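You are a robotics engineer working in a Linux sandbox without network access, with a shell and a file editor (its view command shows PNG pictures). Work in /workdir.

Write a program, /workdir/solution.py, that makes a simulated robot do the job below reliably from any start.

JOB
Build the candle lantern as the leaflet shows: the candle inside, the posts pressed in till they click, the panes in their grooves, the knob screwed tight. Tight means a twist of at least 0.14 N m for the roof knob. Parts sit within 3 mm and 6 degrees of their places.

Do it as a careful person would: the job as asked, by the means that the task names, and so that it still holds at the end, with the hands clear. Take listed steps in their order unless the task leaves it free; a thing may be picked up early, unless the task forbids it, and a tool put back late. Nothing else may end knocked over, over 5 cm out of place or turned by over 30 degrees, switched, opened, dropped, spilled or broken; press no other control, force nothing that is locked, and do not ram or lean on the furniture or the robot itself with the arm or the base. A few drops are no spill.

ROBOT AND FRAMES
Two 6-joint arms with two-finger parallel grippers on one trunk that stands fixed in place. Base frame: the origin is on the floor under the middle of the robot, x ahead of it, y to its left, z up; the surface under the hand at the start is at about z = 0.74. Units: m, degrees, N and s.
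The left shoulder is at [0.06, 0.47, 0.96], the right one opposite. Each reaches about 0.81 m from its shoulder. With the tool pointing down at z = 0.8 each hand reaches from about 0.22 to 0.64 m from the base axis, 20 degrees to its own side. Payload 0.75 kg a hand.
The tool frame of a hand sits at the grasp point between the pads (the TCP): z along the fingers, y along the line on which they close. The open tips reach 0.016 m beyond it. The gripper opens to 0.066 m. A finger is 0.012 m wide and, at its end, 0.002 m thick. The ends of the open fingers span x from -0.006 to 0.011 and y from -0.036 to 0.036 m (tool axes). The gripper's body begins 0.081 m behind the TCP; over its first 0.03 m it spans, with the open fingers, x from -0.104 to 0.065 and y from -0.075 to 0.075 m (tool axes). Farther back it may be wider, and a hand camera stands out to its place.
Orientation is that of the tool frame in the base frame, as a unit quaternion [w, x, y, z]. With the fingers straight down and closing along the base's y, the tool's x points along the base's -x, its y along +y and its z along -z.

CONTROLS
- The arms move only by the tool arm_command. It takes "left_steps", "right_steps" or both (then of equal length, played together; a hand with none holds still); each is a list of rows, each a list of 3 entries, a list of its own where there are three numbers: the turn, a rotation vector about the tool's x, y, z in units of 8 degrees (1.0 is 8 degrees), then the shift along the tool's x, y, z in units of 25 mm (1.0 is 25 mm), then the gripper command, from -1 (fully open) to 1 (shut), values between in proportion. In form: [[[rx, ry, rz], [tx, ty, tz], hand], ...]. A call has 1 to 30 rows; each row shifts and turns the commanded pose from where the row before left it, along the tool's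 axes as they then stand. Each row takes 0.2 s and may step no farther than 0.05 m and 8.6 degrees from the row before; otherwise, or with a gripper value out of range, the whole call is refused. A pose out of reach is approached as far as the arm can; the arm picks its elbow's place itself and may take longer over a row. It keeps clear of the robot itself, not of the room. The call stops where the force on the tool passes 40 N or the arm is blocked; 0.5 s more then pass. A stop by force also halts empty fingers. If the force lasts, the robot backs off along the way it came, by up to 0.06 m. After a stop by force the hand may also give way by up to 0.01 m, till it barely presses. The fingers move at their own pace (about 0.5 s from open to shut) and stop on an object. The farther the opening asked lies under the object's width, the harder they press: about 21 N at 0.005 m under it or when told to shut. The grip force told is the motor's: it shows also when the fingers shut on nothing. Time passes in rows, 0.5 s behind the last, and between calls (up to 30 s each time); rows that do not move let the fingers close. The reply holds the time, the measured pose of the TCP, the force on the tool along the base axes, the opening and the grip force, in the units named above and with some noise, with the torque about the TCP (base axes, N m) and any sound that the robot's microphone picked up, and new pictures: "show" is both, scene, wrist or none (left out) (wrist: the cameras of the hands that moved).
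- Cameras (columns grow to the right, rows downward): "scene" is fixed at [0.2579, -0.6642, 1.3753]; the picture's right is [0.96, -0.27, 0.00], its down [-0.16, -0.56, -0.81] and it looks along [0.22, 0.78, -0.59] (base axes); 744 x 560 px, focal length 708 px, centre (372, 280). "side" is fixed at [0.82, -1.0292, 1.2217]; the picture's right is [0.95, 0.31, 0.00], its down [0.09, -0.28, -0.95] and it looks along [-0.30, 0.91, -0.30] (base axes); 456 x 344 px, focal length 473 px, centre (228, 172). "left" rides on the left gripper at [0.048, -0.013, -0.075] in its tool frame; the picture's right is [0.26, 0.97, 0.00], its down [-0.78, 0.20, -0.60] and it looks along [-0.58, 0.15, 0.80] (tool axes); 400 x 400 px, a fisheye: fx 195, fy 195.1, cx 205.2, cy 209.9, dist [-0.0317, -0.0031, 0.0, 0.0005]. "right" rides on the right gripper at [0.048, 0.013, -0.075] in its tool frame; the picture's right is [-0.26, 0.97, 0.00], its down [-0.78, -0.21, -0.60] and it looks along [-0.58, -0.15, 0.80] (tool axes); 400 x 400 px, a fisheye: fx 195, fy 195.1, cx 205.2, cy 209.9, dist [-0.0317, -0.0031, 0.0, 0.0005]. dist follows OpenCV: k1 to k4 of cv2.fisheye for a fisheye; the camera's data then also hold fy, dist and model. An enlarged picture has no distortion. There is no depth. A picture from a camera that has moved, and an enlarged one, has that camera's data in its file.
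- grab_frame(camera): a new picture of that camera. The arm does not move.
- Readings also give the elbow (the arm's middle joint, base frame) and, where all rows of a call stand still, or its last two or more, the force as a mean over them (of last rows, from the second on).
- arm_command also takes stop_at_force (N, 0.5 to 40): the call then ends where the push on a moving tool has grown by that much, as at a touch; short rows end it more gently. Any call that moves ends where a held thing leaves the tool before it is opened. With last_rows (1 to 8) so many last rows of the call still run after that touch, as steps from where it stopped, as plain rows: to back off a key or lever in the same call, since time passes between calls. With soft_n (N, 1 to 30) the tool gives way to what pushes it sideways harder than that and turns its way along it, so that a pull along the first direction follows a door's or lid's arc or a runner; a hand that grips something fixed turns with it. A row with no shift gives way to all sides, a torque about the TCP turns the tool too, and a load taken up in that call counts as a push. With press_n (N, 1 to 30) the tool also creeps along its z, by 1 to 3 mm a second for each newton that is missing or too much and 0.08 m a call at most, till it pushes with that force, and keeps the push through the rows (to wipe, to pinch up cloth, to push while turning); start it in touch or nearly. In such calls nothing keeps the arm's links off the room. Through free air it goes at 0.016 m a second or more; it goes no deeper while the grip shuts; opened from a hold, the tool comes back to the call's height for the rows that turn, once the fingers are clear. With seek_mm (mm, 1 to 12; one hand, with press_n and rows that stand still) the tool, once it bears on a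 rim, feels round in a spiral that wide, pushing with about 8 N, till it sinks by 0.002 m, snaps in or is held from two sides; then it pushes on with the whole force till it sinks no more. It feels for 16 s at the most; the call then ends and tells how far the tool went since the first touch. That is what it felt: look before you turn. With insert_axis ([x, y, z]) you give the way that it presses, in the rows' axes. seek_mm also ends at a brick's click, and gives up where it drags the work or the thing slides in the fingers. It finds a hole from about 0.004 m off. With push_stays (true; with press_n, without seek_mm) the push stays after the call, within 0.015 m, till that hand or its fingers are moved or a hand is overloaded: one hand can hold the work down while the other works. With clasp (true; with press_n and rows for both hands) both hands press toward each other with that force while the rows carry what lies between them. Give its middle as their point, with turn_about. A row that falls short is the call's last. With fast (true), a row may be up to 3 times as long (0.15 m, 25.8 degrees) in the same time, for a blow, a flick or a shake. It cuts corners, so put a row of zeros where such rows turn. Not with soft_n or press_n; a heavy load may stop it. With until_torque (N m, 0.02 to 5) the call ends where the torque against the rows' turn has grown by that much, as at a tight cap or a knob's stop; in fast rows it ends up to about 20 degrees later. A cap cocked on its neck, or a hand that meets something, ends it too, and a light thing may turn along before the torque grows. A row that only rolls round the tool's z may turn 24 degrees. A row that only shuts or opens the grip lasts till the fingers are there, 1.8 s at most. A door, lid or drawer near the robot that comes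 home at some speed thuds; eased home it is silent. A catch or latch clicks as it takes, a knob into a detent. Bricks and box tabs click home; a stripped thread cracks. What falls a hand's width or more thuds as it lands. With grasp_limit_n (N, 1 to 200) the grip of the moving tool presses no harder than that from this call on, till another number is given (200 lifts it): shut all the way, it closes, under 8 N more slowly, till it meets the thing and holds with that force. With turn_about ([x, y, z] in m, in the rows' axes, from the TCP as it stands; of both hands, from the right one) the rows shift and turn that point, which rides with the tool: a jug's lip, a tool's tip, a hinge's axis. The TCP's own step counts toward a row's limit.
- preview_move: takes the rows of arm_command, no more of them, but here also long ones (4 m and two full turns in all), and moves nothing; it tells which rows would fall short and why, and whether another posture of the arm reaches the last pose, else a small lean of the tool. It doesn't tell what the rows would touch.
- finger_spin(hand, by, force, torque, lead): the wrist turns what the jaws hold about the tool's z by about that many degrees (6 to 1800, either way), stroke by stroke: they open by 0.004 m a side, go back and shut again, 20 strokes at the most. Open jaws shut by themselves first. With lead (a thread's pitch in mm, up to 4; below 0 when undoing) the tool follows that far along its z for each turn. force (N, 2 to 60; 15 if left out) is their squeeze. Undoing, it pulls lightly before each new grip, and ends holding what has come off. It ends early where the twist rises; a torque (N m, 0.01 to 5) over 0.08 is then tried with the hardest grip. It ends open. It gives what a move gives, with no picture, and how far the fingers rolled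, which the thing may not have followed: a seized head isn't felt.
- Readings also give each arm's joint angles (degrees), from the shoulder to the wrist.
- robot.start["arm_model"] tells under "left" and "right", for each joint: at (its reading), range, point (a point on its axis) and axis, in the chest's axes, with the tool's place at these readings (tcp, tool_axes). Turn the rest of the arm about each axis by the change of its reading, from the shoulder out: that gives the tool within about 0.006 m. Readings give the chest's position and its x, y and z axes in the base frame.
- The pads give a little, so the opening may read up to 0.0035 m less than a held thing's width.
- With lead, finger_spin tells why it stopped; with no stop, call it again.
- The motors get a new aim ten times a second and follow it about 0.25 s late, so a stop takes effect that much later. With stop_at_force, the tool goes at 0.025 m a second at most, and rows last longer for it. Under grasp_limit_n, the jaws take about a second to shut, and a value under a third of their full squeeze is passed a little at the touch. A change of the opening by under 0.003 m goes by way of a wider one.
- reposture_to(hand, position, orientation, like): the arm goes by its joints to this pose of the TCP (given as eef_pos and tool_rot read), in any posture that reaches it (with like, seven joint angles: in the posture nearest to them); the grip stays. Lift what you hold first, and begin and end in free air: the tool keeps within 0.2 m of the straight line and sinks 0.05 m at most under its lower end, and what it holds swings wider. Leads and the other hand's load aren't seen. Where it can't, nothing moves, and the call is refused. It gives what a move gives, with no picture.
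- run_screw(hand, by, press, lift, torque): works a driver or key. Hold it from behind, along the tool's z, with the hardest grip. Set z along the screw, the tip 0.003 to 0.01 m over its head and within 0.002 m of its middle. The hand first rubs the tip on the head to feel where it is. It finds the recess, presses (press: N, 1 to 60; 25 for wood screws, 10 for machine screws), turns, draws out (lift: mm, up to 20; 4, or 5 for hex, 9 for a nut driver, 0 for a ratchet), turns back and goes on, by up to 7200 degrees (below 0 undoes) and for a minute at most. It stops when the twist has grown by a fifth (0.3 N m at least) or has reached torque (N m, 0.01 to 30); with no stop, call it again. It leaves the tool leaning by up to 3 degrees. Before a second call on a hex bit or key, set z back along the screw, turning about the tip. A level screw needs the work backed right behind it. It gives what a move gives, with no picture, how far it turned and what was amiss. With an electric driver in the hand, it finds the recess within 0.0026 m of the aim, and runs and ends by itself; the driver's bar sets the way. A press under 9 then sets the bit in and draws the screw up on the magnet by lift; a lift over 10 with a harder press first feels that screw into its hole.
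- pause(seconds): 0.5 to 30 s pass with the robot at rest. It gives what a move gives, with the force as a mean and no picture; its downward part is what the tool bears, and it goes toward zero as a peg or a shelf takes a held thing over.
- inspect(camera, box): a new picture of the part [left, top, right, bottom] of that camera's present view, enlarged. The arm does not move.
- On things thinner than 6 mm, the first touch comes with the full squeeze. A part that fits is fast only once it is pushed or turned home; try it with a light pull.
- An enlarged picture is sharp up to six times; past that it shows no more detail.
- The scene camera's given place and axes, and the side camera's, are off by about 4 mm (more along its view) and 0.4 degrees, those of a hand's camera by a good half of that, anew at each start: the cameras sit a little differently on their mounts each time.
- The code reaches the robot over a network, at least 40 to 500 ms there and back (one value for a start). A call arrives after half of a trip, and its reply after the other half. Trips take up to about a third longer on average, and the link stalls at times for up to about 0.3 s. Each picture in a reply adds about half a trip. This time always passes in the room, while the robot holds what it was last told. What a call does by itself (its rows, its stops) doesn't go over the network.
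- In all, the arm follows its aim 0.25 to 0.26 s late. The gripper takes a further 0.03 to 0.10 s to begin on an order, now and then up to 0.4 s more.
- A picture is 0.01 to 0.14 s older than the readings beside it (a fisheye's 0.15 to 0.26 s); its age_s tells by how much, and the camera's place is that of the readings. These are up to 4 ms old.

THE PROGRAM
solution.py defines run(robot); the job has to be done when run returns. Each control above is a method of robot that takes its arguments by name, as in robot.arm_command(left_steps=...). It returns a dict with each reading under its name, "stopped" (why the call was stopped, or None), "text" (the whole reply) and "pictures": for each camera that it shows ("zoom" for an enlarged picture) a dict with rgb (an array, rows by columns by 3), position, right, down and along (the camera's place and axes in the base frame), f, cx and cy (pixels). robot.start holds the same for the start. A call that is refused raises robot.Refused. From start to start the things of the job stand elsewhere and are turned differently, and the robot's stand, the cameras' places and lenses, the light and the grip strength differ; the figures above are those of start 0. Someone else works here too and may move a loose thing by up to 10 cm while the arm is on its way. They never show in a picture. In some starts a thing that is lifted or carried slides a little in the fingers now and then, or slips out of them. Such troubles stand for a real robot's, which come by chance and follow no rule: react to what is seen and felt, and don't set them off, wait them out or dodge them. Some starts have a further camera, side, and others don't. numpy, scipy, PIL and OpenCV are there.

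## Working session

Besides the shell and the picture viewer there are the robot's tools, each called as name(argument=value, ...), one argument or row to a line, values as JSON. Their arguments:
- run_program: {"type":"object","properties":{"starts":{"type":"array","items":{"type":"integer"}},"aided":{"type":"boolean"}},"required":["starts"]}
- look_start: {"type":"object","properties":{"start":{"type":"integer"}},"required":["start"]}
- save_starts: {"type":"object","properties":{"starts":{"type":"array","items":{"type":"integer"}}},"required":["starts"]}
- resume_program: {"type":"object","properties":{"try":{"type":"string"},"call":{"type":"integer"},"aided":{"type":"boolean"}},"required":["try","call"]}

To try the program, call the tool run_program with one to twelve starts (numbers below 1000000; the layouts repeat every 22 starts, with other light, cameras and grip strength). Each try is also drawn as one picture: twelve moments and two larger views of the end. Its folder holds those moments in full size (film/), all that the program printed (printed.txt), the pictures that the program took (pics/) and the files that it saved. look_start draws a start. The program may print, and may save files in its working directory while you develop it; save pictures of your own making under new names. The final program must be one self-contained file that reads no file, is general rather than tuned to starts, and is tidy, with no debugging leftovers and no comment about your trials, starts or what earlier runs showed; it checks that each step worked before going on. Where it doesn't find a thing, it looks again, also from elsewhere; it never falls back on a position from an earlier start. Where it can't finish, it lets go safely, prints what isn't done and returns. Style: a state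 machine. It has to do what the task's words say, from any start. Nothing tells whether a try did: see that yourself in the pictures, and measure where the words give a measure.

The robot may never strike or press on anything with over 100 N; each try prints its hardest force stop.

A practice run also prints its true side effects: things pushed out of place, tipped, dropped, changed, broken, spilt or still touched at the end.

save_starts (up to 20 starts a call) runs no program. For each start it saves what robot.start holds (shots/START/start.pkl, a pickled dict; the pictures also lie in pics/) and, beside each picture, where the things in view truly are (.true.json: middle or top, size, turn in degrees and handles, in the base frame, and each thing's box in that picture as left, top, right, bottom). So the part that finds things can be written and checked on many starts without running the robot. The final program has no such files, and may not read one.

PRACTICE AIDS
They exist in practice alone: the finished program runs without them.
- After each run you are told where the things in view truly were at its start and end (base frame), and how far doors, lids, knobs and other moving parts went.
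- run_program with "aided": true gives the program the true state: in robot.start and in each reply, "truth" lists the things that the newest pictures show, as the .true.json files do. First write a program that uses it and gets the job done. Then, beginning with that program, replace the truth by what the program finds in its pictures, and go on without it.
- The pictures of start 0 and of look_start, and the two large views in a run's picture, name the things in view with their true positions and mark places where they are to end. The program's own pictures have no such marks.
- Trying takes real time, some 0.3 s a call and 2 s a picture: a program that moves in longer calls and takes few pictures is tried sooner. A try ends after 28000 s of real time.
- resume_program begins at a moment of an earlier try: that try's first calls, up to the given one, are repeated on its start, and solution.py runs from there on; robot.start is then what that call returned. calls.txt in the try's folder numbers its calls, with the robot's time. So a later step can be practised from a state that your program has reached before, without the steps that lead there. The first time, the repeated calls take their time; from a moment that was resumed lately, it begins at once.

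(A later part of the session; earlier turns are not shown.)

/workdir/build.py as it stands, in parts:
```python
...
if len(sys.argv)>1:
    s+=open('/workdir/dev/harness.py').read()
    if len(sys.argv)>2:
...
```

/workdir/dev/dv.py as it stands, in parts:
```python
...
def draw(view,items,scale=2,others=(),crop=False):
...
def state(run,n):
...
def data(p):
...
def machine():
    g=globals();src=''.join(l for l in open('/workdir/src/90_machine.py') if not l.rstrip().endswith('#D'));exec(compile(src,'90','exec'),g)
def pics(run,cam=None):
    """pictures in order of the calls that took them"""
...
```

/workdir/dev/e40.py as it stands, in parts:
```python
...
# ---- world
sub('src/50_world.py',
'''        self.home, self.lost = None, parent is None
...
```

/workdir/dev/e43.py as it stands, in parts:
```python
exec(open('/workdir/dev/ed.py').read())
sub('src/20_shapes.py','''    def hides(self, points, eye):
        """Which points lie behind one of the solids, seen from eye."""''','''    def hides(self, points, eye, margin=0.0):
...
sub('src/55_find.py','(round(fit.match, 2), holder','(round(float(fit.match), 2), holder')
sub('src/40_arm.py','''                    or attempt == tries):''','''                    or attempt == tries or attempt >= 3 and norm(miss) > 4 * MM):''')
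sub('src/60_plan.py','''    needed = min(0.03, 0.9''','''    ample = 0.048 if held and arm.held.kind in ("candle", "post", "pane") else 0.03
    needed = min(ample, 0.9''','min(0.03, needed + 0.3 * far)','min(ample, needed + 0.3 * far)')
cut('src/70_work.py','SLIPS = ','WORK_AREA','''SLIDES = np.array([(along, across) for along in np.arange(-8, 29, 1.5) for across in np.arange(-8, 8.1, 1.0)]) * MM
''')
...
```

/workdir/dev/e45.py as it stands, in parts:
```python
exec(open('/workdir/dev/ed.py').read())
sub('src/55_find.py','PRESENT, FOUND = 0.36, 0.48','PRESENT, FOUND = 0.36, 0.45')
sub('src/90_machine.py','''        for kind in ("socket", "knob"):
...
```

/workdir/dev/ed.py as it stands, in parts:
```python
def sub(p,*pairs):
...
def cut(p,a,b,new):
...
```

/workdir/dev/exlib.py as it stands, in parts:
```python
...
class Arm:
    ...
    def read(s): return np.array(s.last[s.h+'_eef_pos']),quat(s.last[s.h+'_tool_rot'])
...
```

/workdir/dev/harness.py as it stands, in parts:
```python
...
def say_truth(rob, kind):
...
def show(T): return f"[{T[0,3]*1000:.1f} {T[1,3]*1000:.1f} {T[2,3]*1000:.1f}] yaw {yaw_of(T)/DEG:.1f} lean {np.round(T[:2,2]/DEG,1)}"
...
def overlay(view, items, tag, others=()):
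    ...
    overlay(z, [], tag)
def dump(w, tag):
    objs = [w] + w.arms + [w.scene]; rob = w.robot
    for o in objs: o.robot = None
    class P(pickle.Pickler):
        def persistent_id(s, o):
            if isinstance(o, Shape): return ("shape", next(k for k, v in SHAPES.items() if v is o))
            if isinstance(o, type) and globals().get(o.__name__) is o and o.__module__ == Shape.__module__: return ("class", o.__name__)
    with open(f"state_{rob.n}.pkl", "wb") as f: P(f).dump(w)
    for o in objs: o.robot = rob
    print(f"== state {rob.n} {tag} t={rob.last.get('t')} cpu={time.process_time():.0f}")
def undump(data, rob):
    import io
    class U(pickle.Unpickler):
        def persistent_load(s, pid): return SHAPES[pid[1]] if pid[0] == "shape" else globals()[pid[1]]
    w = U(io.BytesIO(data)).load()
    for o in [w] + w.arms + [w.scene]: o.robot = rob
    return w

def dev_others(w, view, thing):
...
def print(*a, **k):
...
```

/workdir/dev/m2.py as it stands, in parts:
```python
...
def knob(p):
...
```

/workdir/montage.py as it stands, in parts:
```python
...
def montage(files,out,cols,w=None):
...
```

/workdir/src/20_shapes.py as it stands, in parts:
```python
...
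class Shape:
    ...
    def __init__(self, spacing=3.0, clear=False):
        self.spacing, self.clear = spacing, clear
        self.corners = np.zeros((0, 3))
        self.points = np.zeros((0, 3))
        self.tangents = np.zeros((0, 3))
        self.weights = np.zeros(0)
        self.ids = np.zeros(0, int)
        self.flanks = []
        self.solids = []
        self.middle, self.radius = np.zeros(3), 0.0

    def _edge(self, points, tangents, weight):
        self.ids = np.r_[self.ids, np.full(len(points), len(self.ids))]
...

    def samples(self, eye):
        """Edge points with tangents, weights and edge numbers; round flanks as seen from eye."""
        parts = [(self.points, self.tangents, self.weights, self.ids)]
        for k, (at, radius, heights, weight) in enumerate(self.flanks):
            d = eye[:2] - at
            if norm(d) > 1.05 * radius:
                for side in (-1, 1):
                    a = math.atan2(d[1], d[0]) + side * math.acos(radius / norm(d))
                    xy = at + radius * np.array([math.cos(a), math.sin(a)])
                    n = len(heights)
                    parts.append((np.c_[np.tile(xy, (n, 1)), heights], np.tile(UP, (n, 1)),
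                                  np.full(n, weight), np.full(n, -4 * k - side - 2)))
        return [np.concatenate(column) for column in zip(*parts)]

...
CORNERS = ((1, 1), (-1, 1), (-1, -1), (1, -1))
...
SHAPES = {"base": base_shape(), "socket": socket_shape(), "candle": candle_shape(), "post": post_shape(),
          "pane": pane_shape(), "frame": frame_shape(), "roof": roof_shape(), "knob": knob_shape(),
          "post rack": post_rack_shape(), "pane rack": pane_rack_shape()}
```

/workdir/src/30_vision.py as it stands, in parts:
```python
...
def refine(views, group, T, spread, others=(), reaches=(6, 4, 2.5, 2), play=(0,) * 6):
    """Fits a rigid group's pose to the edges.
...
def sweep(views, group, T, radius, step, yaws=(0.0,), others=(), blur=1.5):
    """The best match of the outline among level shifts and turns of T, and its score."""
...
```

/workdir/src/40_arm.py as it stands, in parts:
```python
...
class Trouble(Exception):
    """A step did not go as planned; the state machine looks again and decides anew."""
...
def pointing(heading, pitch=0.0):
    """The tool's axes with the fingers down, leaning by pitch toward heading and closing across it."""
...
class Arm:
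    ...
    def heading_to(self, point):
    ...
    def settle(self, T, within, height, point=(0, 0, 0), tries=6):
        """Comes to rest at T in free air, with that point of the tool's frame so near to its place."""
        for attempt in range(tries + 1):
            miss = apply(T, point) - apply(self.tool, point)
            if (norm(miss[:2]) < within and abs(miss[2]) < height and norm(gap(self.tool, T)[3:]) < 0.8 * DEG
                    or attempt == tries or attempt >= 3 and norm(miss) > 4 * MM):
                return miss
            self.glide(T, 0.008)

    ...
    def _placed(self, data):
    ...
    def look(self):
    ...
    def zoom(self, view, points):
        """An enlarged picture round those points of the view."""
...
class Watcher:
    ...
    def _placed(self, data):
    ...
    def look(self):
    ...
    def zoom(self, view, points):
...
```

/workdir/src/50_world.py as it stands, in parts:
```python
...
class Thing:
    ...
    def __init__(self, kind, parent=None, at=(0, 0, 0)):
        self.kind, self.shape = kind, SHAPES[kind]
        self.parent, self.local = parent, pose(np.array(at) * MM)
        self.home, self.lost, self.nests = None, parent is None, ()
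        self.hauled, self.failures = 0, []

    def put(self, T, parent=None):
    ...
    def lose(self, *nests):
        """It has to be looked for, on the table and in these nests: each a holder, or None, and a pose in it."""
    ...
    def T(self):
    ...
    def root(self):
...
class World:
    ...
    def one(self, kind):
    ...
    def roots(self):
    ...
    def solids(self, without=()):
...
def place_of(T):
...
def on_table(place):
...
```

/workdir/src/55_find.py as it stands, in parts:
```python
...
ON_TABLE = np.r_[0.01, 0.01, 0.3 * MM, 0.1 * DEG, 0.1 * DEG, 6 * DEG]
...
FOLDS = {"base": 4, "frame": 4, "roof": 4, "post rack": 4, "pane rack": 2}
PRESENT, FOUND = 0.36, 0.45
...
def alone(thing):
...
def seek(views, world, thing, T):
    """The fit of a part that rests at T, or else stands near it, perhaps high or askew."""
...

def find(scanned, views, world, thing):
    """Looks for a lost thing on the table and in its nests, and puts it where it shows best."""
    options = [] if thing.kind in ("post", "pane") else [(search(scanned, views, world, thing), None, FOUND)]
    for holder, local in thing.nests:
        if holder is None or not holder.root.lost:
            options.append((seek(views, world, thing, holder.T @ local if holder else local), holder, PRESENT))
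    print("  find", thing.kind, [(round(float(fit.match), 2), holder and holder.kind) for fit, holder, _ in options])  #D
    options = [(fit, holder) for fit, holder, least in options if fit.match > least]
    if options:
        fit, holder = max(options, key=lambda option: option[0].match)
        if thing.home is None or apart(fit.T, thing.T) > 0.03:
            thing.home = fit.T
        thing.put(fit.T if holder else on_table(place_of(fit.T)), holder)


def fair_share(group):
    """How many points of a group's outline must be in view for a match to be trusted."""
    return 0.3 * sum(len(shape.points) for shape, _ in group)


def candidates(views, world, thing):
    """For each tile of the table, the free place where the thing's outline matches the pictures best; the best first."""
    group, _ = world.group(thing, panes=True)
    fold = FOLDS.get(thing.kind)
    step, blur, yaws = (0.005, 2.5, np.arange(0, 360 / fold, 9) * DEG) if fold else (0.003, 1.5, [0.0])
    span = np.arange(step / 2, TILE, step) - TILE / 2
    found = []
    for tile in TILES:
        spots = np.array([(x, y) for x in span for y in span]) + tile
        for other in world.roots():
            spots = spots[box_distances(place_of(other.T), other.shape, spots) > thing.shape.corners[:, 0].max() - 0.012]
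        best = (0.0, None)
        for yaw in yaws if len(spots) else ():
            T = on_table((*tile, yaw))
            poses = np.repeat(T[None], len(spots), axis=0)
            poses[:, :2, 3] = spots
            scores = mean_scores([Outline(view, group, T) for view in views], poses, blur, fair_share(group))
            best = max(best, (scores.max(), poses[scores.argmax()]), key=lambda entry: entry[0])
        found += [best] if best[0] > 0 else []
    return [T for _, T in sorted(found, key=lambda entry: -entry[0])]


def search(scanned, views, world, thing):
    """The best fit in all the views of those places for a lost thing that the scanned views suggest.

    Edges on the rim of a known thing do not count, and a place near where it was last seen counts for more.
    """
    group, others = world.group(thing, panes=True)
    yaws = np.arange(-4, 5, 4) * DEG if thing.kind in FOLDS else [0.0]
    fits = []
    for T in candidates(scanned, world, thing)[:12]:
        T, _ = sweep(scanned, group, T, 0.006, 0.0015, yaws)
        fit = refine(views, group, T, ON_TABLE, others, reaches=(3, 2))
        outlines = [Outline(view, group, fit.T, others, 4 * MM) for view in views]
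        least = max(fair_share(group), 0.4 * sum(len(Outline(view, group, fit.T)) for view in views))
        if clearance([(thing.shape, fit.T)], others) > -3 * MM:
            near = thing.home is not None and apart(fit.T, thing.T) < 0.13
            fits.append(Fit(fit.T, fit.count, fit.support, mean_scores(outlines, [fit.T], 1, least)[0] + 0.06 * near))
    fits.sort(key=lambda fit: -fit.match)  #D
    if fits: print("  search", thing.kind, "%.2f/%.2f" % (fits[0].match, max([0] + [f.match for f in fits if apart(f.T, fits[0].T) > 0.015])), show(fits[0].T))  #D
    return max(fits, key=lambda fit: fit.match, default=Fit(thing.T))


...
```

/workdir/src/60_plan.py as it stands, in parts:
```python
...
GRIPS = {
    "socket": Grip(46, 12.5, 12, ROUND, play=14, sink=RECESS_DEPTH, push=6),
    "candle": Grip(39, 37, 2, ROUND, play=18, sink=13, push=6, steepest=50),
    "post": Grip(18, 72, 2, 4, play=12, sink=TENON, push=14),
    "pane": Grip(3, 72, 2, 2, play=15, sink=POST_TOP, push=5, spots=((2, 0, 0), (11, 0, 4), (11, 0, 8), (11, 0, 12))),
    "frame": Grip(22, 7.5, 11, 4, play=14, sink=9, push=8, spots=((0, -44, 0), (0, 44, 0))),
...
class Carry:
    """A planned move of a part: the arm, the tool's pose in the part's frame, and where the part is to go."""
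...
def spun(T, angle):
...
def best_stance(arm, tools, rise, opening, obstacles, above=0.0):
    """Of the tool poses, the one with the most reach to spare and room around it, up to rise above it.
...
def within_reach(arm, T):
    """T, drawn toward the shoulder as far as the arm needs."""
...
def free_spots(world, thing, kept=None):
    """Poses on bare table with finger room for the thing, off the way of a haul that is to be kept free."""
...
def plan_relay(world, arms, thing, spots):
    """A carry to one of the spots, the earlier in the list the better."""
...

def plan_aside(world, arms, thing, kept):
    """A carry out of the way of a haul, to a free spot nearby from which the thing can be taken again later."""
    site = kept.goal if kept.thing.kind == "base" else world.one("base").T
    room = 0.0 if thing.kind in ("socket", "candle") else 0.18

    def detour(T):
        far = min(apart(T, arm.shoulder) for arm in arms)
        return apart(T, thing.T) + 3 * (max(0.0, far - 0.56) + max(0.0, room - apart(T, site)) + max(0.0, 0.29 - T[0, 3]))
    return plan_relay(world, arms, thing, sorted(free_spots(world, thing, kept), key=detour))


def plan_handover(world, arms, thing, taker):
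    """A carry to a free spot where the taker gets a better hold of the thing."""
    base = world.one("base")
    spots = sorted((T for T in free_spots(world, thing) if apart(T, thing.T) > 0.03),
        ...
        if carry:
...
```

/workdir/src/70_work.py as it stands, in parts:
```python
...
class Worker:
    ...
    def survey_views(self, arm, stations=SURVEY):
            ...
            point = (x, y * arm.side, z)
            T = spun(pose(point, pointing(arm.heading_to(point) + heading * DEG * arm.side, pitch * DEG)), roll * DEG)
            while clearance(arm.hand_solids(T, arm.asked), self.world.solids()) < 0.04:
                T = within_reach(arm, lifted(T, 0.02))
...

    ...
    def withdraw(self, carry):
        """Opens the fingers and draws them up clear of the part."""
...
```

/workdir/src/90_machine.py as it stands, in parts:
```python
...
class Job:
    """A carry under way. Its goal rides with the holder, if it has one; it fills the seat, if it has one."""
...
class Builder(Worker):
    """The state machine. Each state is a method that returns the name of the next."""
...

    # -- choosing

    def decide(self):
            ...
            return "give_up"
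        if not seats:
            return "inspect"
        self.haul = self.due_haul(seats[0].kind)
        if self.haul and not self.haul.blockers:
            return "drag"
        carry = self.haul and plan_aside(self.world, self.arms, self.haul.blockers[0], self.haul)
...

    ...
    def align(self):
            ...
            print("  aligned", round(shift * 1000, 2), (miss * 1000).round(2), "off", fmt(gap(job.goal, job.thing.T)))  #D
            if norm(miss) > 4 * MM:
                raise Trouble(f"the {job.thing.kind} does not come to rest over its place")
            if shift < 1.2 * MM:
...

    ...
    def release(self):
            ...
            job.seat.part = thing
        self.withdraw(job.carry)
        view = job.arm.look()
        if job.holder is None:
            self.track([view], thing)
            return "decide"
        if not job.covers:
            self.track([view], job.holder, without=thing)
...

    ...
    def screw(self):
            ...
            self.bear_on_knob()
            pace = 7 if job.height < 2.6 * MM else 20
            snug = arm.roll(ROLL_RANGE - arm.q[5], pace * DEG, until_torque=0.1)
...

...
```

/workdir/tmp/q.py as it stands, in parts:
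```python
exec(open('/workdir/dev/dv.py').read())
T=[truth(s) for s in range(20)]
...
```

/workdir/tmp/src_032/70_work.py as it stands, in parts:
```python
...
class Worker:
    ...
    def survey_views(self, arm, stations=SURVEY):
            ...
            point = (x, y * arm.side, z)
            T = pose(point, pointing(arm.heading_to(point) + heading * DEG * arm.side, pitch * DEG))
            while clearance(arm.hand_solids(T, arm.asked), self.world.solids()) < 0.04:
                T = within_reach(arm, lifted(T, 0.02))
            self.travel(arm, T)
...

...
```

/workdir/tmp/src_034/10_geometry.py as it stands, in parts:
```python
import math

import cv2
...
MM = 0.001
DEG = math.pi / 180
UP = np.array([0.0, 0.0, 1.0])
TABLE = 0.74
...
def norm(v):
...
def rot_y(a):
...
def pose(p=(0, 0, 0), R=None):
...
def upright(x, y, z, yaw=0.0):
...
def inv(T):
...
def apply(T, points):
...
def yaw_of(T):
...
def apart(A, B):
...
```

View /workdir/tmp/a.png

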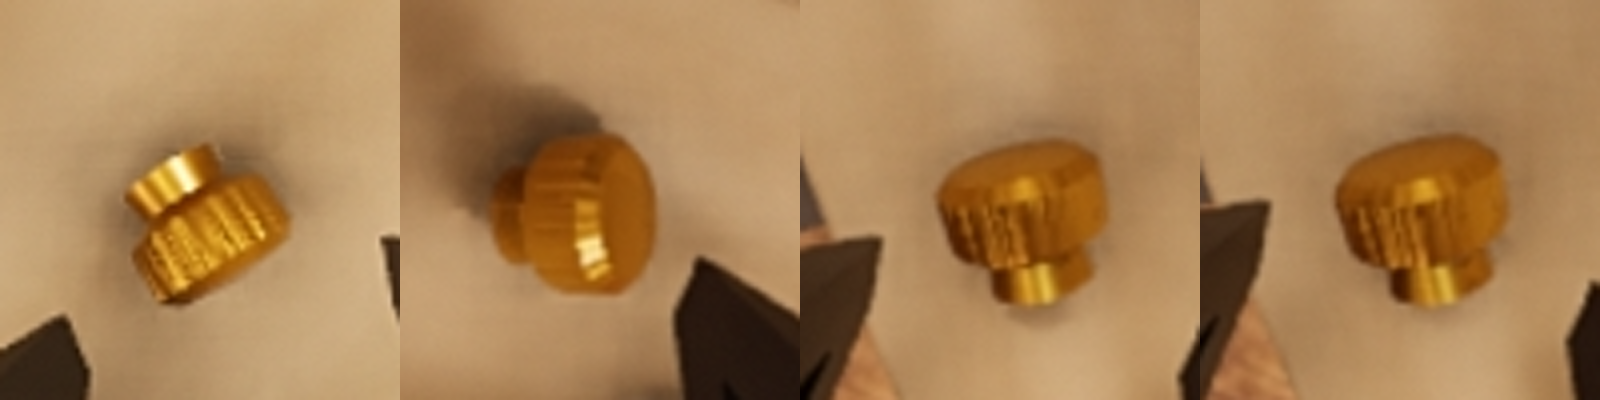

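```bash
cd /workdir && cp -r src tmp/src_037 && cat > tmp/e.py <<'EOF'
exec(open('/workdir/dev/ed.py').read())
sub('src/10_geometry.py', 'import math\n', 'import copy\nimport math\n')
sub('src/20_shapes.py',
'''        self.middle, self.radius = np.zeros(3), 0.0
''','''        self.middle, self.radius = np.zeros(3), 0.0
        self.tilt, self.stance = 0.0, np.eye(4)
''',
'''    def samples(self, eye):
''','''    def toppled(self, tilt):
        """The same part with its top leaning by tilt toward x, its middle over the origin and its lowest point at z = 0."""
        other, R = copy.copy(self), rot_y(tilt)
        other.tilt, other.stance = tilt, pose(-R @ self.middle * (1, 1, 0) - UP * (self.corners @ R[2]).min(), R)
        other.points, other.corners, other.middle = (apply(other.stance, a) for a in (self.points, self.corners, self.middle))
        other.tangents = self.tangents @ R.T
        other.solids = [planes @ inv(other.stance) for planes in self.solids]
        return other

    def samples(self, eye):
''',
'''            d = eye[:2] - at
''','''            d = apply(inv(self.stance), eye)[:2] - at
''',
'''                    parts.append((np.c_[np.tile(xy, (n, 1)), heights], np.tile(UP, (n, 1)),
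''','''                    parts.append((apply(self.stance, np.c_[np.tile(xy, (n, 1)), heights]), np.tile(self.stance[:3, 2], (n, 1)),
''')
open('/workdir/src/20_shapes.py','a').write('''# The other ways in which a round part that has fallen may come to rest.
TOPPLED = {kind: [SHAPES[kind].toppled(tilt * DEG) for tilt in tilts]
           for kind, tilts in {"knob": (61, 90, 180), "candle": (90,)}.items()}
''')
sub('dev/harness.py','''return ("shape", next(k for k, v in SHAPES.items() if v is o))''','''return ("shape", next(k for k, v in all_shapes().items() if v is o))''',
'''return SHAPES[pid[1]] if''','''return all_shapes()[pid[1]] if''',
'''def dump(w, tag):''','''def all_shapes(): return {**SHAPES, **{(k, i): s for k in TOPPLED for i, s in enumerate(TOPPLED[k])}}
def dump(w, tag):''')
sub('dev/dv.py','''return SHAPES[pid[1]] if''','''return (TOPPLED[pid[1][0]][pid[1][1]] if isinstance(pid[1],tuple) else SHAPES[pid[1]]) if''')
sub('src/40_arm.py','''            miss = apply(T, point) - apply(self.tool, point)
''','''            miss = apply(T, point) - apply(self.tool, point)
            if attempt >= 2: print("    settle", attempt, (miss * 1000).round(1), (self.q / DEG).round(), (self.friction.sag / DEG).round(2), self.force)  #D
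''',
'''attempt >= 3 and norm(miss) > 4 * MM):''','''attempt >= 3 and norm(miss) > 7 * MM):''')
sub('src/90_machine.py','''            if norm(miss) > 4 * MM:
                raise Trouble(f"the {job.thing.kind} does not come''','''            if norm(miss * (1, 1, 0.5)) > 4 * MM:
                raise Trouble(f"the {job.thing.kind} does not come''',
'pace = 7 if job.height','pace = 5 if job.height')
EOF
python3 tmp/e.py
cat > dev/y3.py <<'EOF'
def RESUME(w):
    for kind in ("knob",):
        thing = w.world.one(kind); arm = w.arms[0]; x, y = thing.T[:2, 3]
        for h, p, z in ((-35, 10, .08), (35, 10, .08), (0, 35, .05), (-70, 25, .05)):
            view, = w.survey_views(arm, [(x, y * arm.side, TABLE + z, h, p, 0)])
            for r in (0.04, 0.012): arm.zoom(view, thing.T[:3, 3] + (0, 0, .013) + r * np.array([(a, b, c) for a, b in CORNERS for c in (-1, 1)]))
    say_truth(w.robot, ["knob"])
    return None
EOF
python3 build.py dev/y3.py 037_start76 688
```

```text
(no output)
```

resume_program(
  try="037_start76",
  call=688,
  aided=true,
)

```text
start 76: the program ran to its end; ended at 1583 s after 19 calls; force stops 0; side effects: none; picture: runs/039_start76/film.png
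truly, at the start (base frame, m): lantern base middle [0.573, 0.035, 0.752], turned 176.0 degrees; candle socket middle [0.429, 0.078, 0.748], turned 54.0 degrees; red pillar candle middle [0.353, 0.055, 0.771], turned 30.0 degrees; amber glass pane middle [0.513, 0.257, 0.796], turned -109.0 degrees; amber glass pane middle [0.554, 0.243, 0.796], turned -109.0 degrees; amber glass pane middle [0.591, 0.23, 0.796], turned -109.0 degrees; amber glass pane middle [0.627, 0.218, 0.796], turned -109.0 degrees; top frame middle [0.346, -0.083, 0.746], turned -77.0 degrees; lantern roof middle [0.605, -0.116, 0.772], turned -93.0 degrees; lantern post middle [0.303, 0.226, 0.809], turned -87.0 degrees; lantern post middle [0.306, 0.166, 0.809], turned -87.0 degrees; lantern post middle [0.363, 0.229, 0.809], turned -87.0 degrees; lantern post middle [0.366, 0.169, 0.809], turned -87.0 degrees; roof knob middle [0.331, -0.24, 0.751], turned -142.0 degrees; post rack middle [0.334, 0.198, 0.75], turned -87.0 degrees; pane rack middle [0.571, 0.237, 0.752], turned -109.0 degrees
truly, at the end (base frame, m): lantern base middle [0.392, 0.084, 0.752], turned -170.0 degrees; candle socket middle [0.393, 0.084, 0.768], turned 108.0 degrees; red pillar candle middle [0.393, 0.083, 0.794], turned 42.0 degrees; amber glass pane middle [0.4, 0.04, 0.814], turned 10.0 degrees; amber glass pane middle [0.436, 0.092, 0.814], turned -80.0 degrees; amber glass pane middle [0.348, 0.076, 0.814], turned -79.0 degrees; amber glass pane middle [0.385, 0.127, 0.814], turned 10.0 degrees; top frame middle [0.393, 0.084, 0.872], turned 10.0 degrees; lantern roof middle [0.393, 0.085, 0.903], turned 10.0 degrees; lantern post middle [0.443, 0.048, 0.814], turned -169.0 degrees; lantern post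 middle [0.357, 0.032, 0.814], turned -169.0 degrees; lantern post middle [0.427, 0.135, 0.814], turned -169.0 degrees; lantern post middle [0.341, 0.119, 0.814], turned -169.0 degrees; roof knob middle [0.286, -0.025, 0.754], turned 179.0 degrees; post rack middle [0.334, 0.232, 0.75], turned -94.0 degrees; blue t-shirt middle [0.528, -0.8, 0.742], its own corners (two of the hem, then the upper outer ends) [[0.297, -0.967, 0.742], [0.297, -0.634, 0.742], [0.643, -0.548, 0.743], [0.643, -1.052, 0.743]], the middle of its top edge [0.731, -0.8, 0.742], 100% lying open
END filled 12 calls 707 t 1580.7 cpu 1
```

```bash
cd /workdir && cat runs/039_start76/log.txt | cut -c1-200; cat > dev/k2.py <<'EOF'
__name__='x';exec(open('/workdir/dev/h2.py').read())
import time
w=state('037_start76',688);arm=w.arms[0];knob=w.world.one('knob')
ps=[p for p in pics('039_start76') if 'zoom' in p][-8:]
ims=[]
for p in ps:
    v=arm._placed(data(p));res=[];t0=time.time()
    for s in [SHAPES['knob']]+TOPPLED['knob']:
        g=[(s,np.eye(4))];yaws=np.arange(0,360,15)*DEG if 0<s.tilt<3 else [0]
        T,sc=sweep([v],g,knob.T,0.008,0.001,yaws,blur=2.5);f=refine([v],g,T,ON_TABLE);res.append((f.match,s,f))
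    print(p[-12:],round(v.f[0]),[f"{r[0]:.2f}/{r[2].support:.2f} {yaw_of(r[2].T)/DEG:.0f}" for r in res],round(time.time()-t0,1))
    m,s,f=max(res,key=lambda r:r[0]);ims.append(draw(v,[([(s,np.eye(4))],f.T)],1.0))
montage(ims,'tmp/a.png',4)
EOF
python3 dev/k2.py
```

```text
   TRUE roof knob [0.286, -0.025, 0.754] 179.0 tilt 90 [0.738, 0.769]
END filled 12 calls 707 t 1580.7 cpu 1
749_zoom.png 492 ['0.42/0.46 -0', '0.42/0.60 81', '0.51/0.94 88', '0.39/0.51 -0'] 0.1
750_zoom.png 728 ['0.37/0.54 -0', '0.40/0.58 84', '0.51/0.87 88', '0.32/0.55 -0'] 0.1
753_zoom.png 465 ['0.40/0.53 0', '0.34/0.57 75', '0.48/0.85 88', '0.39/0.45 0'] 0.1
754_zoom.png 770 ['0.33/0.54 0', '0.33/0.44 110', '0.51/0.70 88', '0.35/0.54 0'] 0.1
757_zoom.png 93 ['0.55/0.64 0', '0.52/0.70 102', '0.38/0.77 -59', '0.52/0.72 -0'] 0.1
758_zoom.png 181 ['0.47/0.52 -0', '0.46/0.67 101', '0.41/0.61 -24', '0.47/0.58 -0'] 0.1
761_zoom.png 153 ['0.51/0.48 -0', '0.53/0.77 85', '0.40/0.66 -137', '0.47/0.49 -0'] 0.1
762_zoom.png 525 ['0.35/0.51 -3', '0.37/0.54 86', '0.50/0.84 88', '0.35/0.58 -1'] 0.1
```

View /workdir/tmp/a.png

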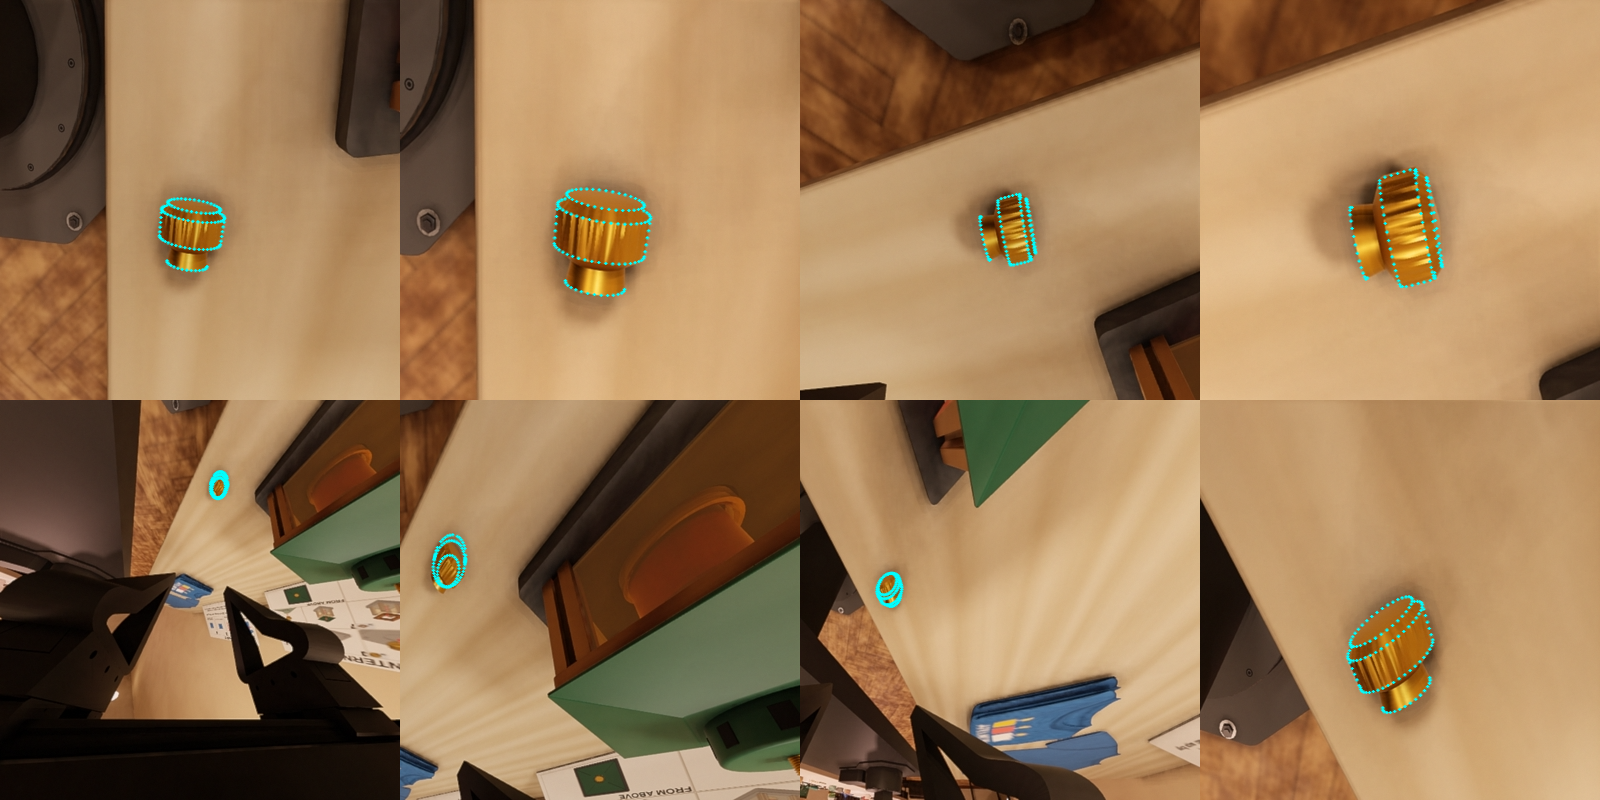

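```bash
cd /workdir && cat > tmp/e.py <<'EOF'
exec(open('/workdir/dev/ed.py').read())
cut('src/55_find.py','def find(','def fair_share','''def find(scanned, views, world, thing):
    """Looks for a lost thing on the table and in its nests, and puts it where it shows best."""
    shapes = [] if thing.kind in ("post", "pane") else [SHAPES[thing.kind]]
    if thing.kind == "candle" and thing.home is not None:
        shapes += TOPPLED["candle"]
    options = []
    for thing.shape in shapes:
        options.append((search(scanned, views, world, thing), thing.shape, None, FOUND))
    thing.shape = SHAPES[thing.kind]
    for holder, local in thing.nests:
        if holder is None or not holder.root.lost:
            options.append((seek(views, world, thing, holder.T @ local if holder else local), thing.shape, holder, PRESENT))
    print("  find", thing.kind, [(round(float(fit.match), 2), holder and holder.kind) for fit, _, holder, _ in options])  #D
    options = [(fit, shape, holder) for fit, shape, holder, least in options if fit.match > least]
    if options:
        fit, thing.shape, holder = max(options, key=lambda option: option[0].match)
        thing.unsure = holder is None and thing.kind in TOPPLED and thing.home is not None
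        if thing.home is None or apart(fit.T, thing.T) > 0.03:
            thing.home = fit.T
        thing.put(fit.T if holder else on_table(place_of(fit.T)), holder)


def find_stance(views, world, thing):
    """Finds out from close views whether a round part stands or lies, and which way."""
    others, options = world.solids([thing]), []
    for shape in [SHAPES[thing.kind], *TOPPLED[thing.kind]]:
        group, yaws = [(shape, np.eye(4))], np.arange(0, 360, 12) * DEG if 0 < shape.tilt < 3 else [0.0]
        fits = [refine([view], group, sweep([view], group, thing.T, 0.016, 0.001, yaws, others, 2.5)[0], ON_TABLE, others)
                for view in views]
        print("  stance", round(shape.tilt / DEG), [(round(f.support, 2), round(f.match, 2), f.count, show(f.T)) for f in fits])  #D
        options.append((np.mean([fit.support + fit.match for fit in fits]), shape, max(fits, key=lambda fit: fit.support)))
    score, shape, fit = max(options, key=lambda option: option[0])
    if score < 0.9:
        thing.lose()
        raise Trouble(f"the {thing.kind} cannot be made out on the table")
    thing.shape, thing.unsure = shape, False
    thing.put(on_table(place_of(fit.T)))


''')
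sub('src/55_find.py','''    fold = FOLDS.get(thing.kind)
''','''    fold = 2 if thing.shape.tilt else FOLDS.get(thing.kind)
''','''if thing.kind in FOLDS else [0.0]
    fits''','''if thing.kind in FOLDS or thing.shape.tilt else [0.0]
    fits''','''> thing.shape.corners[:, 0].max() - 0.012]''','''> thing.shape.corners.max(0)[:2].min() - 0.012]''')
sub('src/50_world.py','''        self.hauled, self.failures = 0, []
''','''        self.hauled, self.failures, self.unsure = 0, [], False
''')
open('/workdir/src/60_plan.py','a').write('''

def plan_righting(world, arms, thing):
    """A carry that turns a toppled part about the line of the pads and lets it go where it will come to stand.

    One that stands on its head is laid on its side first.
    """
    grip, obstacles, back = GRIPS[thing.kind], world.solids([thing]), inv(thing.shape.stance)
    pinch = apply(thing.shape.stance, (0, 0, grip.height))
    spots = sorted(free_spots(world, thing), key=lambda T: apart(T, thing.T) + 3 * awkwardness(world, arms, T))
    best = None
    for arm, lean, pitch in itertools.product(arms, np.arange(0, 36, 5) * DEG, grip.pitches[-2:]):
        left = thing.shape.tilt - lean - pitch
        askew = left - math.pi / 2 * (thing.shape.tilt > 2)
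        if not -1 * DEG < askew < 21 * DEG:
            continue
        grasp = pose(pinch, pointing(0, -lean)) @ pose((0, 0, -max(grip.depth + 0.002, 0.020 - pinch[2])))
        take = best_stance(arm, [thing.T @ grasp], 0.03, grip.opening, obstacles)
        stance = SHAPES[thing.kind].toppled(left).stance @ back
        ends = [upright(*T[:3, 3], arm.heading_to(T[:3, 3]) + way * DEG) @ stance for T in spots[:25] for way in (0, -30, 30)]
        leave = take and best_stance(arm, [end @ grasp for end in ends], 0.02, grip.opening, obstacles)
        merit = min(take[0], leave[0]) * (1 - 1.5 * askew) * 0.75 ** thing.failures.count((arm, pitch)) if leave else 0.0
        if merit > (best.merit if best else 0.03):
            best = Carry(merit, thing, grip, arm, pitch, grasp, ends[leave[1]])
    return best
''')
cut('src/60_plan.py','def plan_aside','def plan_handover','''def awkwardness(arms, T, site, room):
    """How far a spot lies out of easy reach, too near to the table's edge, or within that room round the lantern's site."""
    far = min(apart(T, arm.shoulder) for arm in arms)
    return max(0.0, far - 0.56) + max(0.0, room - apart(T, site)) + max(0.0, 0.29 - T[0, 3])


def plan_aside(world, arms, thing, kept):
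    """A carry out of the way of a haul, to a free spot nearby from which the thing can be taken again later."""
    site = kept.goal if kept.thing.kind == "base" else world.one("base").T
    room = 0.0 if thing.kind in ("socket", "candle") else 0.18
    spots = sorted(free_spots(world, thing, kept), key=lambda T: apart(T, thing.T) + 3 * awkwardness(arms, T, site, room))
    return plan_relay(world, arms, thing, spots)


''')
sub('src/60_plan.py','''    spots = sorted(free_spots(world, thing), key=lambda T: apart(T, thing.T) + 3 * awkwardness(world, arms, T))
''','''    site = world.one("base").T
    spots = sorted(free_spots(world, thing), key=lambda T: apart(T, thing.T) + 3 * awkwardness(arms, T, site, 0.17))
''')
sub('src/10_geometry.py','import copy\n','import copy\nimport itertools\n')
sub('src/70_work.py','''            T = spun(pose(point, pointing(arm.heading_to(point) + heading * DEG * arm.side, pitch * DEG)), roll * DEG)
''','''            T = pose(point, pointing(arm.heading_to(point) + heading * DEG * arm.side, pitch * DEG))
            T = within_reach(arm, spun(T, roll * DEG))
''')
sub('src/90_machine.py','''        if not seats:
            return "inspect"
''','''        if not seats:
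            return "inspect"
        if any(thing.unsure or thing.shape.tilt for thing in self.world.roots()):
            return "examine"
''','''    # -- choosing
''','''    def examine(self):
        """Looks closely at a round part that has fallen. If it does not stand, it is to be set upright."""
        world = self.world
        thing = next(thing for thing in world.roots() if thing.unsure or thing.shape.tilt)
        arm = min(self.arms, key=lambda arm: apart(thing.T, arm.shoulder))
        (x, y, z), size = apply(thing.T, thing.shape.middle), thing.shape.radius + 0.016
        views = []
        for heading in (-35, 35):
            view, = self.survey_views(arm, [(x, y * arm.side, z + 0.07, heading, 5, 0)])
            views.append(arm.zoom(view, [(x + sx * size, y + sy * size, z) for sx, sy in CORNERS]))
        find_stance(views, world, thing)
        for view in views: overlay(view, [(alone(thing), thing.T)], "stance")  #D
        if not thing.shape.tilt:
            return "decide"
        carry = plan_righting(world, self.arms, thing) or thing.kind == "knob" and plan_handover(world, self.arms, thing, arm)
        if not carry:
            raise Trouble(f"no way found to set the {thing.kind} upright")
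        self.job = Job(carry)
        return "fetch"

    # -- choosing
''','''        self.withdraw(job.carry)
        view = job.arm.look()
''','''        self.withdraw(job.carry)
        if thing.shape.tilt:
            thing.put(on_table((*apply(thing.T, thing.shape.middle)[:2], 0.0)))
            return "decide"
        view = job.arm.look()
''')
sub('dev/harness.py','''    for o in [w] + w.arms + [w.scene]: o.robot = rob
    return w''','''    for o in [w] + w.arms + [w.scene]: o.robot = rob
    for t in w.world.kit: t.__dict__.setdefault("unsure", False)
    return w''')
EOF
python3 tmp/e.py
cat > dev/y3.py <<'EOF'
def RESUME(w):
    w.world.one("knob").unsure = True; w.troubles = 0; w.attempts = 0
    return "decide"
_screw = Builder.screw
def screw(self):
    say_truth(self.robot, ["knob"]); return None
Builder.screw = screw
EOF
python3 build.py dev/y3.py 037_start76 688
```

```text
(no output)
```

resume_program(
  try="037_start76",
  call=688,
  aided=true,
)

```text
start 76: the program ran to its end; ended at 1768 s after 109 calls; force stops 0; side effects: lantern knob is still touched; picture: runs/040_start76/film.png
truly, at the start (base frame, m): lantern base middle [0.573, 0.035, 0.752], turned 176.0 degrees; candle socket middle [0.429, 0.078, 0.748], turned 54.0 degrees; red pillar candle middle [0.353, 0.055, 0.771], turned 30.0 degrees; amber glass pane middle [0.513, 0.257, 0.796], turned -109.0 degrees; amber glass pane middle [0.554, 0.243, 0.796], turned -109.0 degrees; amber glass pane middle [0.591, 0.23, 0.796], turned -109.0 degrees; amber glass pane middle [0.627, 0.218, 0.796], turned -109.0 degrees; top frame middle [0.346, -0.083, 0.746], turned -77.0 degrees; lantern roof middle [0.605, -0.116, 0.772], turned -93.0 degrees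; lantern post middle [0.303, 0.226, 0.809], turned -87.0 degrees; lantern post middle [0.306, 0.166, 0.809], turned -87.0 degrees; lantern post middle [0.363, 0.229, 0.809], turned -87.0 degrees; lantern post middle [0.366, 0.169, 0.809], turned -87.0 degrees; roof knob middle [0.331, -0.24, 0.751], turned -142.0 degrees; post rack middle [0.334, 0.198, 0.75], turned -87.0 degrees; pane rack middle [0.571, 0.237, 0.752], turned -109.0 degrees
truly, at the end (base frame, m): lantern base middle [0.392, 0.084, 0.752], turned -170.0 degrees; candle socket middle [0.393, 0.084, 0.768], turned 108.0 degrees; red pillar candle middle [0.393, 0.083, 0.794], turned 42.0 degrees; amber glass pane middle [0.4, 0.04, 0.814], turned 10.0 degrees; amber glass pane middle [0.436, 0.092, 0.814], turned -80.0 degrees; amber glass pane middle [0.348, 0.076, 0.814], turned -79.0 degrees; amber glass pane middle [0.385, 0.127, 0.814], turned 10.0 degrees; top frame middle [0.393, 0.084, 0.872], turned 10.0 degrees; lantern roof middle [0.393, 0.084, 0.903], turned 10.0 degrees; lantern post middle [0.443, 0.048, 0.814], turned -169.0 degrees; lantern post middle [0.357, 0.032, 0.814], turned -169.0 degrees; lantern post middle [0.427, 0.135, 0.814], turned -169.0 degrees; lantern post middle [0.341, 0.119, 0.814], turned -169.0 degrees; roof knob middle [0.393, 0.084, 0.944], turned 22.0 degrees; post rack middle [0.334, 0.232, 0.75], turned -94.0 degrees; pane rack middle [0.54, 0.242, 0.752], turned -93.0 degrees
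END filled 12 calls 797 t 1767.1 cpu 8
```

```bash
cd /workdir && cat runs/040_start76/log.txt | cut -c1-260
```

```text
== state 688 decide t=1549.7 cpu=0
  !!TRUTH knob d=3 dz=-2 tilt=90 at [0.286, -0.025, 0.754]
-- examine #689 t=1549.7
  stance 0 [(np.float64(0.61), np.float64(0.41), 105, '[288.5 -30.1 740.0] yaw 0.0 lean [-0.  0.]'), (np.float64(0.4), np.float64(0.3), 102, '[285.3 -30.5 740.0] yaw -0.0 lean [-0.  0.]')]
  stance 61 [(np.float64(0.57), np.float64(0.35), 110, '[289.2 -26.6 740.0] yaw -108.8 lean [-0. -0.]'), (np.float64(0.58), np.float64(0.32), 115, '[290.7 -28.2 740.0] yaw -159.7 lean [-0.  0.]')]
  stance 90 [(np.float64(0.71), np.float64(0.51), 99, '[288.8 -29.6 740.0] yaw 88.4 lean [-0. -0.]'), (np.float64(0.72), np.float64(0.47), 84, '[288.6 -29.0 740.1] yaw 88.7 lean [0. 0.]')]
  stance 180 [(np.float64(0.59), np.float64(0.37), 98, '[288.3 -28.8 740.0] yaw -0.0 lean [ 0. -0.]'), (np.float64(0.41), np.float64(0.3), 97, '[286.5 -29.9 740.1] yaw -0.1 lean [-0.  0.]')]
-- fetch #695 t=1558.5
  plan knob table 0.9 right [288.5 -30.4 762.4] yaw 88.7 lean [0.2 9.9] -> [316.3 -87.2 762.4] yaw 28.7 lean [8.7 4.8]
  track knob 0.92 0.48 95 [-0.61 -0.13 -0.02] [ 0.   -0.01  0.54]
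  other base 0.59 339
  other post rack 0.56 71
  other pane rack 0.45 6
    settle 2 [-0.5 -0.1  1.2] [ 61. -39.  80.   8.  41. -35.] [ 0.09  0.77 -0.19 -0.63  0.11  0.61] [ 2.1  3.7 -1.7]
  pinch knob miss [-0.5 -0.1  1.2] opening 25.8
  hold 0.8 0.48 73 [-0.17 -0.03  0.42] [ 0.   -0.14  0.01] 25.8
   slid? 0.87 0.51 [-0.08  0.04  0.59] [ 0.   -2.75  0.02]
-- carry #703 t=1575.9
-- align #704 t=1581.8
  hold 0.76 0.58 73 [ 0.18 -0.06  0.65] [ 0.01 -0.19  0.03] 25.8
   slid? 0.89 0.62 [ 0.06 -0.08  1.05] [ 0.01 -2.56  0.03]
    settle 2 [ 1.2  0.7 -0.2] [ 58. -44.  87.  -5.  41.  32.] [ 0.18  0.77  0.08 -0.65  0.15  0.68] [-3.2 -4.9 -0.3]
-- insert #707 t=1586.3
  lower 0.0 push 4: [ 1.47 -0.14 -0.79] [-0.03 -0.16  0.02] [-2.3 -3.5  5.9] 25.8
-- release #708 t=1589.0
== state 711 decide t=1594.6 cpu=2
  !!TRUTH knob d=4 dz=-1 tilt=90 at [0.316, -0.083, 0.754]
-- examine #712 t=1594.6
  stance 0 [(np.float64(0.43), np.float64(0.34), 98, '[318.4 -88.0 740.0] yaw -2.4 lean [-0. -0.]'), (np.float64(0.5), np.float64(0.37), 105, '[318.3 -86.8 740.0] yaw -2.9 lean [-0.  0.]')]
  stance 61 [(np.float64(0.53), np.float64(0.33), 113, '[318.5 -85.8 740.0] yaw -69.0 lean [-0.  0.]'), (np.float64(0.59), np.float64(0.34), 108, '[321.0 -89.6 740.0] yaw 132.7 lean [-0.  0.]')]
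  stance 90 [(np.float64(0.75), np.float64(0.46), 99, '[317.9 -87.9 740.1] yaw 27.3 lean [0. 0.]'), (np.float64(0.7), np.float64(0.5), 96, '[318.5 -87.4 740.0] yaw 27.2 lean [-0. -0.]')]
  stance 180 [(np.float64(0.56), np.float64(0.35), 92, '[319.4 -86.3 739.9] yaw -3.1 lean [ 0. -0.]'), (np.float64(0.59), np.float64(0.33), 97, '[322.5 -86.1 740.0] yaw -0.1 lean [ 0. -0.]')]
-- fetch #718 t=1604.4
  plan knob table 0.9 right [316.6 -88.5 762.4] yaw 27.3 lean [8.8 4.6] -> [356.6 -107.5 762.4] yaw 47.3 lean [6.7 7.3]
  track knob 0.95 0.57 95 [ 0.56  0.31 -0.06] [ 0.   -0.01  0.27]
  other base 0.48 11
  pinch knob miss [-0.1 -0.3 -0.8] opening 26.5
  hold 0.86 0.56 78 [-0.46 -0.19  0.45] [ 0.   -0.2  -0.01] 26.5
-- carry #725 t=1618.7
-- align #726 t=1623.1
  hold 0.92 0.48 76 [-0.29  0.28  0.4 ] [-0.01 -0.15 -0.  ] 26.5
-- insert #728 t=1625.9
  lower 0.0 push 4: [ 0.2  -0.05 -0.5 ] [ 0.03 -0.25  0.08] [0.6 2.3 8.6] 26.5
-- release #729 t=1628.6
== state 732 decide t=1634.1 cpu=4
  !!TRUTH knob d=2 dz=-4 tilt=90 at [0.359, -0.105, 0.754]
-- examine #733 t=1634.1
  stance 0 [(np.float64(0.5), np.float64(0.39), 104, '[361.4 -109.9 740.0] yaw 1.1 lean [-0. -0.]'), (np.float64(0.53), np.float64(0.29), 105, '[359.7 -108.2 740.0] yaw -0.4 lean [ 0. -0.]')]
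  stance 61 [(np.float64(0.55), np.float64(0.38), 114, '[360.9 -107.6 740.0] yaw -69.8 lean [-0.  0.]'), (np.float64(0.48), np.float64(0.29), 115, '[363.3 -109.3 740.0] yaw 145.0 lean [ 0. -0.]')]
  stance 90 [(np.float64(0.75), np.float64(0.51), 96, '[360.7 -109.7 740.0] yaw 47.4 lean [-0. -0.]'), (np.float64(0.79), np.float64(0.43), 98, '[360.9 -109.1 740.0] yaw 47.4 lean [-0. -0.]')]
  stance 180 [(np.float64(0.53), np.float64(0.37), 97, '[363.5 -106.6 740.0] yaw 1.5 lean [-0. -0.]'), (np.float64(0.48), np.float64(0.3), 98, '[361.9 -107.9 740.0] yaw 0.0 lean [ 0. -0.]')]
-- fetch #739 t=1643.1
  plan knob table 0.09 right [365.6 -104.0 762.9] yaw 47.4 lean [-13.3 -14.4] -> [391.4 -88.6 763.1] yaw 18.7 lean [41.6 14. ]
  track knob 0.78 0.4 78 [-0.9  -0.28  0.  ] [-0.   -0.   -0.91]
  other base 0.66 57
  pinch knob miss [-0.1  0.6  0.2] opening 26.1
  hold 0.86 0.49 65 [-0.06 -0.11 -0.35] [ 0.02  0.14 -0.06] 26.1
-- carry #746 t=1657.8
-- align #748 t=1666.4
  hold 0.92 0.67 65 [ 0.37 -0.07 -0.47] [ 0.02  0.12 -0.06] 26.1
-- insert #750 t=1669.0
  lower 0.0 push 4: [-0.66 -0.03 -0.26] [ 0.13 -0.02  0.34] [-1.6 -2.5  5.6] 26.1
-- release #751 t=1671.7
== state 754 decide t=1677.3 cpu=5
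-- examine #755 t=1677.3
  stance 0 [(np.float64(0.97), np.float64(0.65), 98, '[393.4 -88.8 740.0] yaw 0.0 lean [-0. -0.]'), (np.float64(0.84), np.float64(0.59), 105, '[393.2 -88.4 740.0] yaw 1.2 lean [-0.  0.]')]
  stance 61 [(np.float64(0.51), np.float64(0.42), 112, '[392.5 -86.2 739.9] yaw -69.9 lean [ 0. -0.]'), (np.float64(0.3), np.float64(0.39), 114, '[396.9 -88.4 739.9] yaw -179.2 lean [0. 0.]')]
  stance 90 [(np.float64(0.5), np.float64(0.32), 97, '[393.8 -88.5 740.0] yaw 73.4 lean [-0. -0.]'), (np.float64(0.45), np.float64(0.27), 99, '[393.2 -88.6 740.0] yaw 1.5 lean [-0.  0.]')]
  stance 180 [(np.float64(0.51), np.float64(0.56), 91, '[393.7 -87.0 740.0] yaw -0.0 lean [0. 0.]'), (np.float64(0.42), np.float64(0.41), 97, '[394.6 -88.8 740.0] yaw -0.3 lean [ 0. -0.]')]
== state 761 decide t=1689.2 cpu=6
-- fetch #762 t=1689.2
  plan knob table 0.85 right [392.3 -89.7 762.4] yaw 40.0 lean [7.6 6.4] -> [297.7 -27.9 762.4] yaw 100.0 lean [-1.7  9.8]
  track knob 0.93 0.68 111 [-0.36  0.05 -0.05] [-0.   -0.    0.03]
    settle 2 [0.7 0.9 0.7] [ 50. -38.  78.  -2.  41.  10.] [ 0.21  0.76  0.03 -0.57  0.32  0.91] [-3.3 -2.6 -0.7]
    settle 3 [-0.5 -0.1  0.2] [ 50. -38.  78.  -2.  40.  10.] [ 0.21  0.77  0.05 -0.61  0.24  0.83] [ 3.   2.9 -1.4]
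  pinch knob miss [-0.5 -0.1  0.2] opening 26.4
  hold 0.94 0.53 92 [0.26 0.08 0.17] [-0.   -0.02  0.  ] 26.4
-- carry #771 t=1708.2
-- align #772 t=1713.9
  hold 0.85 0.58 92 [0.27 0.6  0.11] [ 0.   -0.06 -0.  ] 26.4
-- insert #774 t=1716.7
  lower 0.0 push 4: [ 0.17 -0.39 -1.  ] [-0.17  0.   -0.06] [-5.6 -9.1  6.1] 26.4
-- release #775 t=1719.4
  track knob 0.95 0.67 107 [-0.21 -0.62 -0.02] [ 0. -0. -0.]
== state 779 decide t=1724.8 cpu=7
-- fetch #780 t=1724.8
  plan knob seat 0.38 left [297.9 -27.0 762.5] yaw -90.0 lean [0. 0.] -> [396.3 80.0 948.5] yaw 180.0 lean [0. 0.]
  track knob 0.91 0.68 104 [ 0.54  0.6  -0.02] [-0.   -0.    0.01]
  other base 0.56 237
  other post rack 0.7 39
  pinch knob miss [ 0.5 -0.3  0.2] opening 26.1
  hold 0.89 0.59 91 [-0.14  0.58  0.38] [-0.02 -0.04 -0.  ] 26.1
-- carry #790 t=1751.9
-- align #791 t=1759.3
  track base 0.91 0.71 227 [-0.11 -1.68 -0.01] [-0.01  0.03 -0.47]
  hold 0.87 0.58 86 [-1.15  0.56 -0.27] [-0.02 -0.21 -0.  ] 26.1
  track base 0.87 0.73 191 [0.03 0.14 0.05] [-0.    0.03  0.06]
  hold 0.88 0.6 85 [-1.34  0.83 -0.24] [-0.02 -0.18 -0.  ] 26.1
  aligned 0.2 [-0.24 -0.3  -1.63] off [-0.12 -0.36 16.63] [-0.18  0.08 -0.08]
-- insert #795 t=1764.3
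  lower 6.0 push 4: [0.1  0.63 6.66] [ 0.36  0.26 -0.13] [ 4.9 -3.4  7.2] 26.2
-- screw #796 t=1767.1
   TRUE roof knob [0.393, 0.084, 0.944] 22.0 tilt 0 [0.932, 0.955]
END filled 12 calls 797 t 1767.1 cpu 8
```

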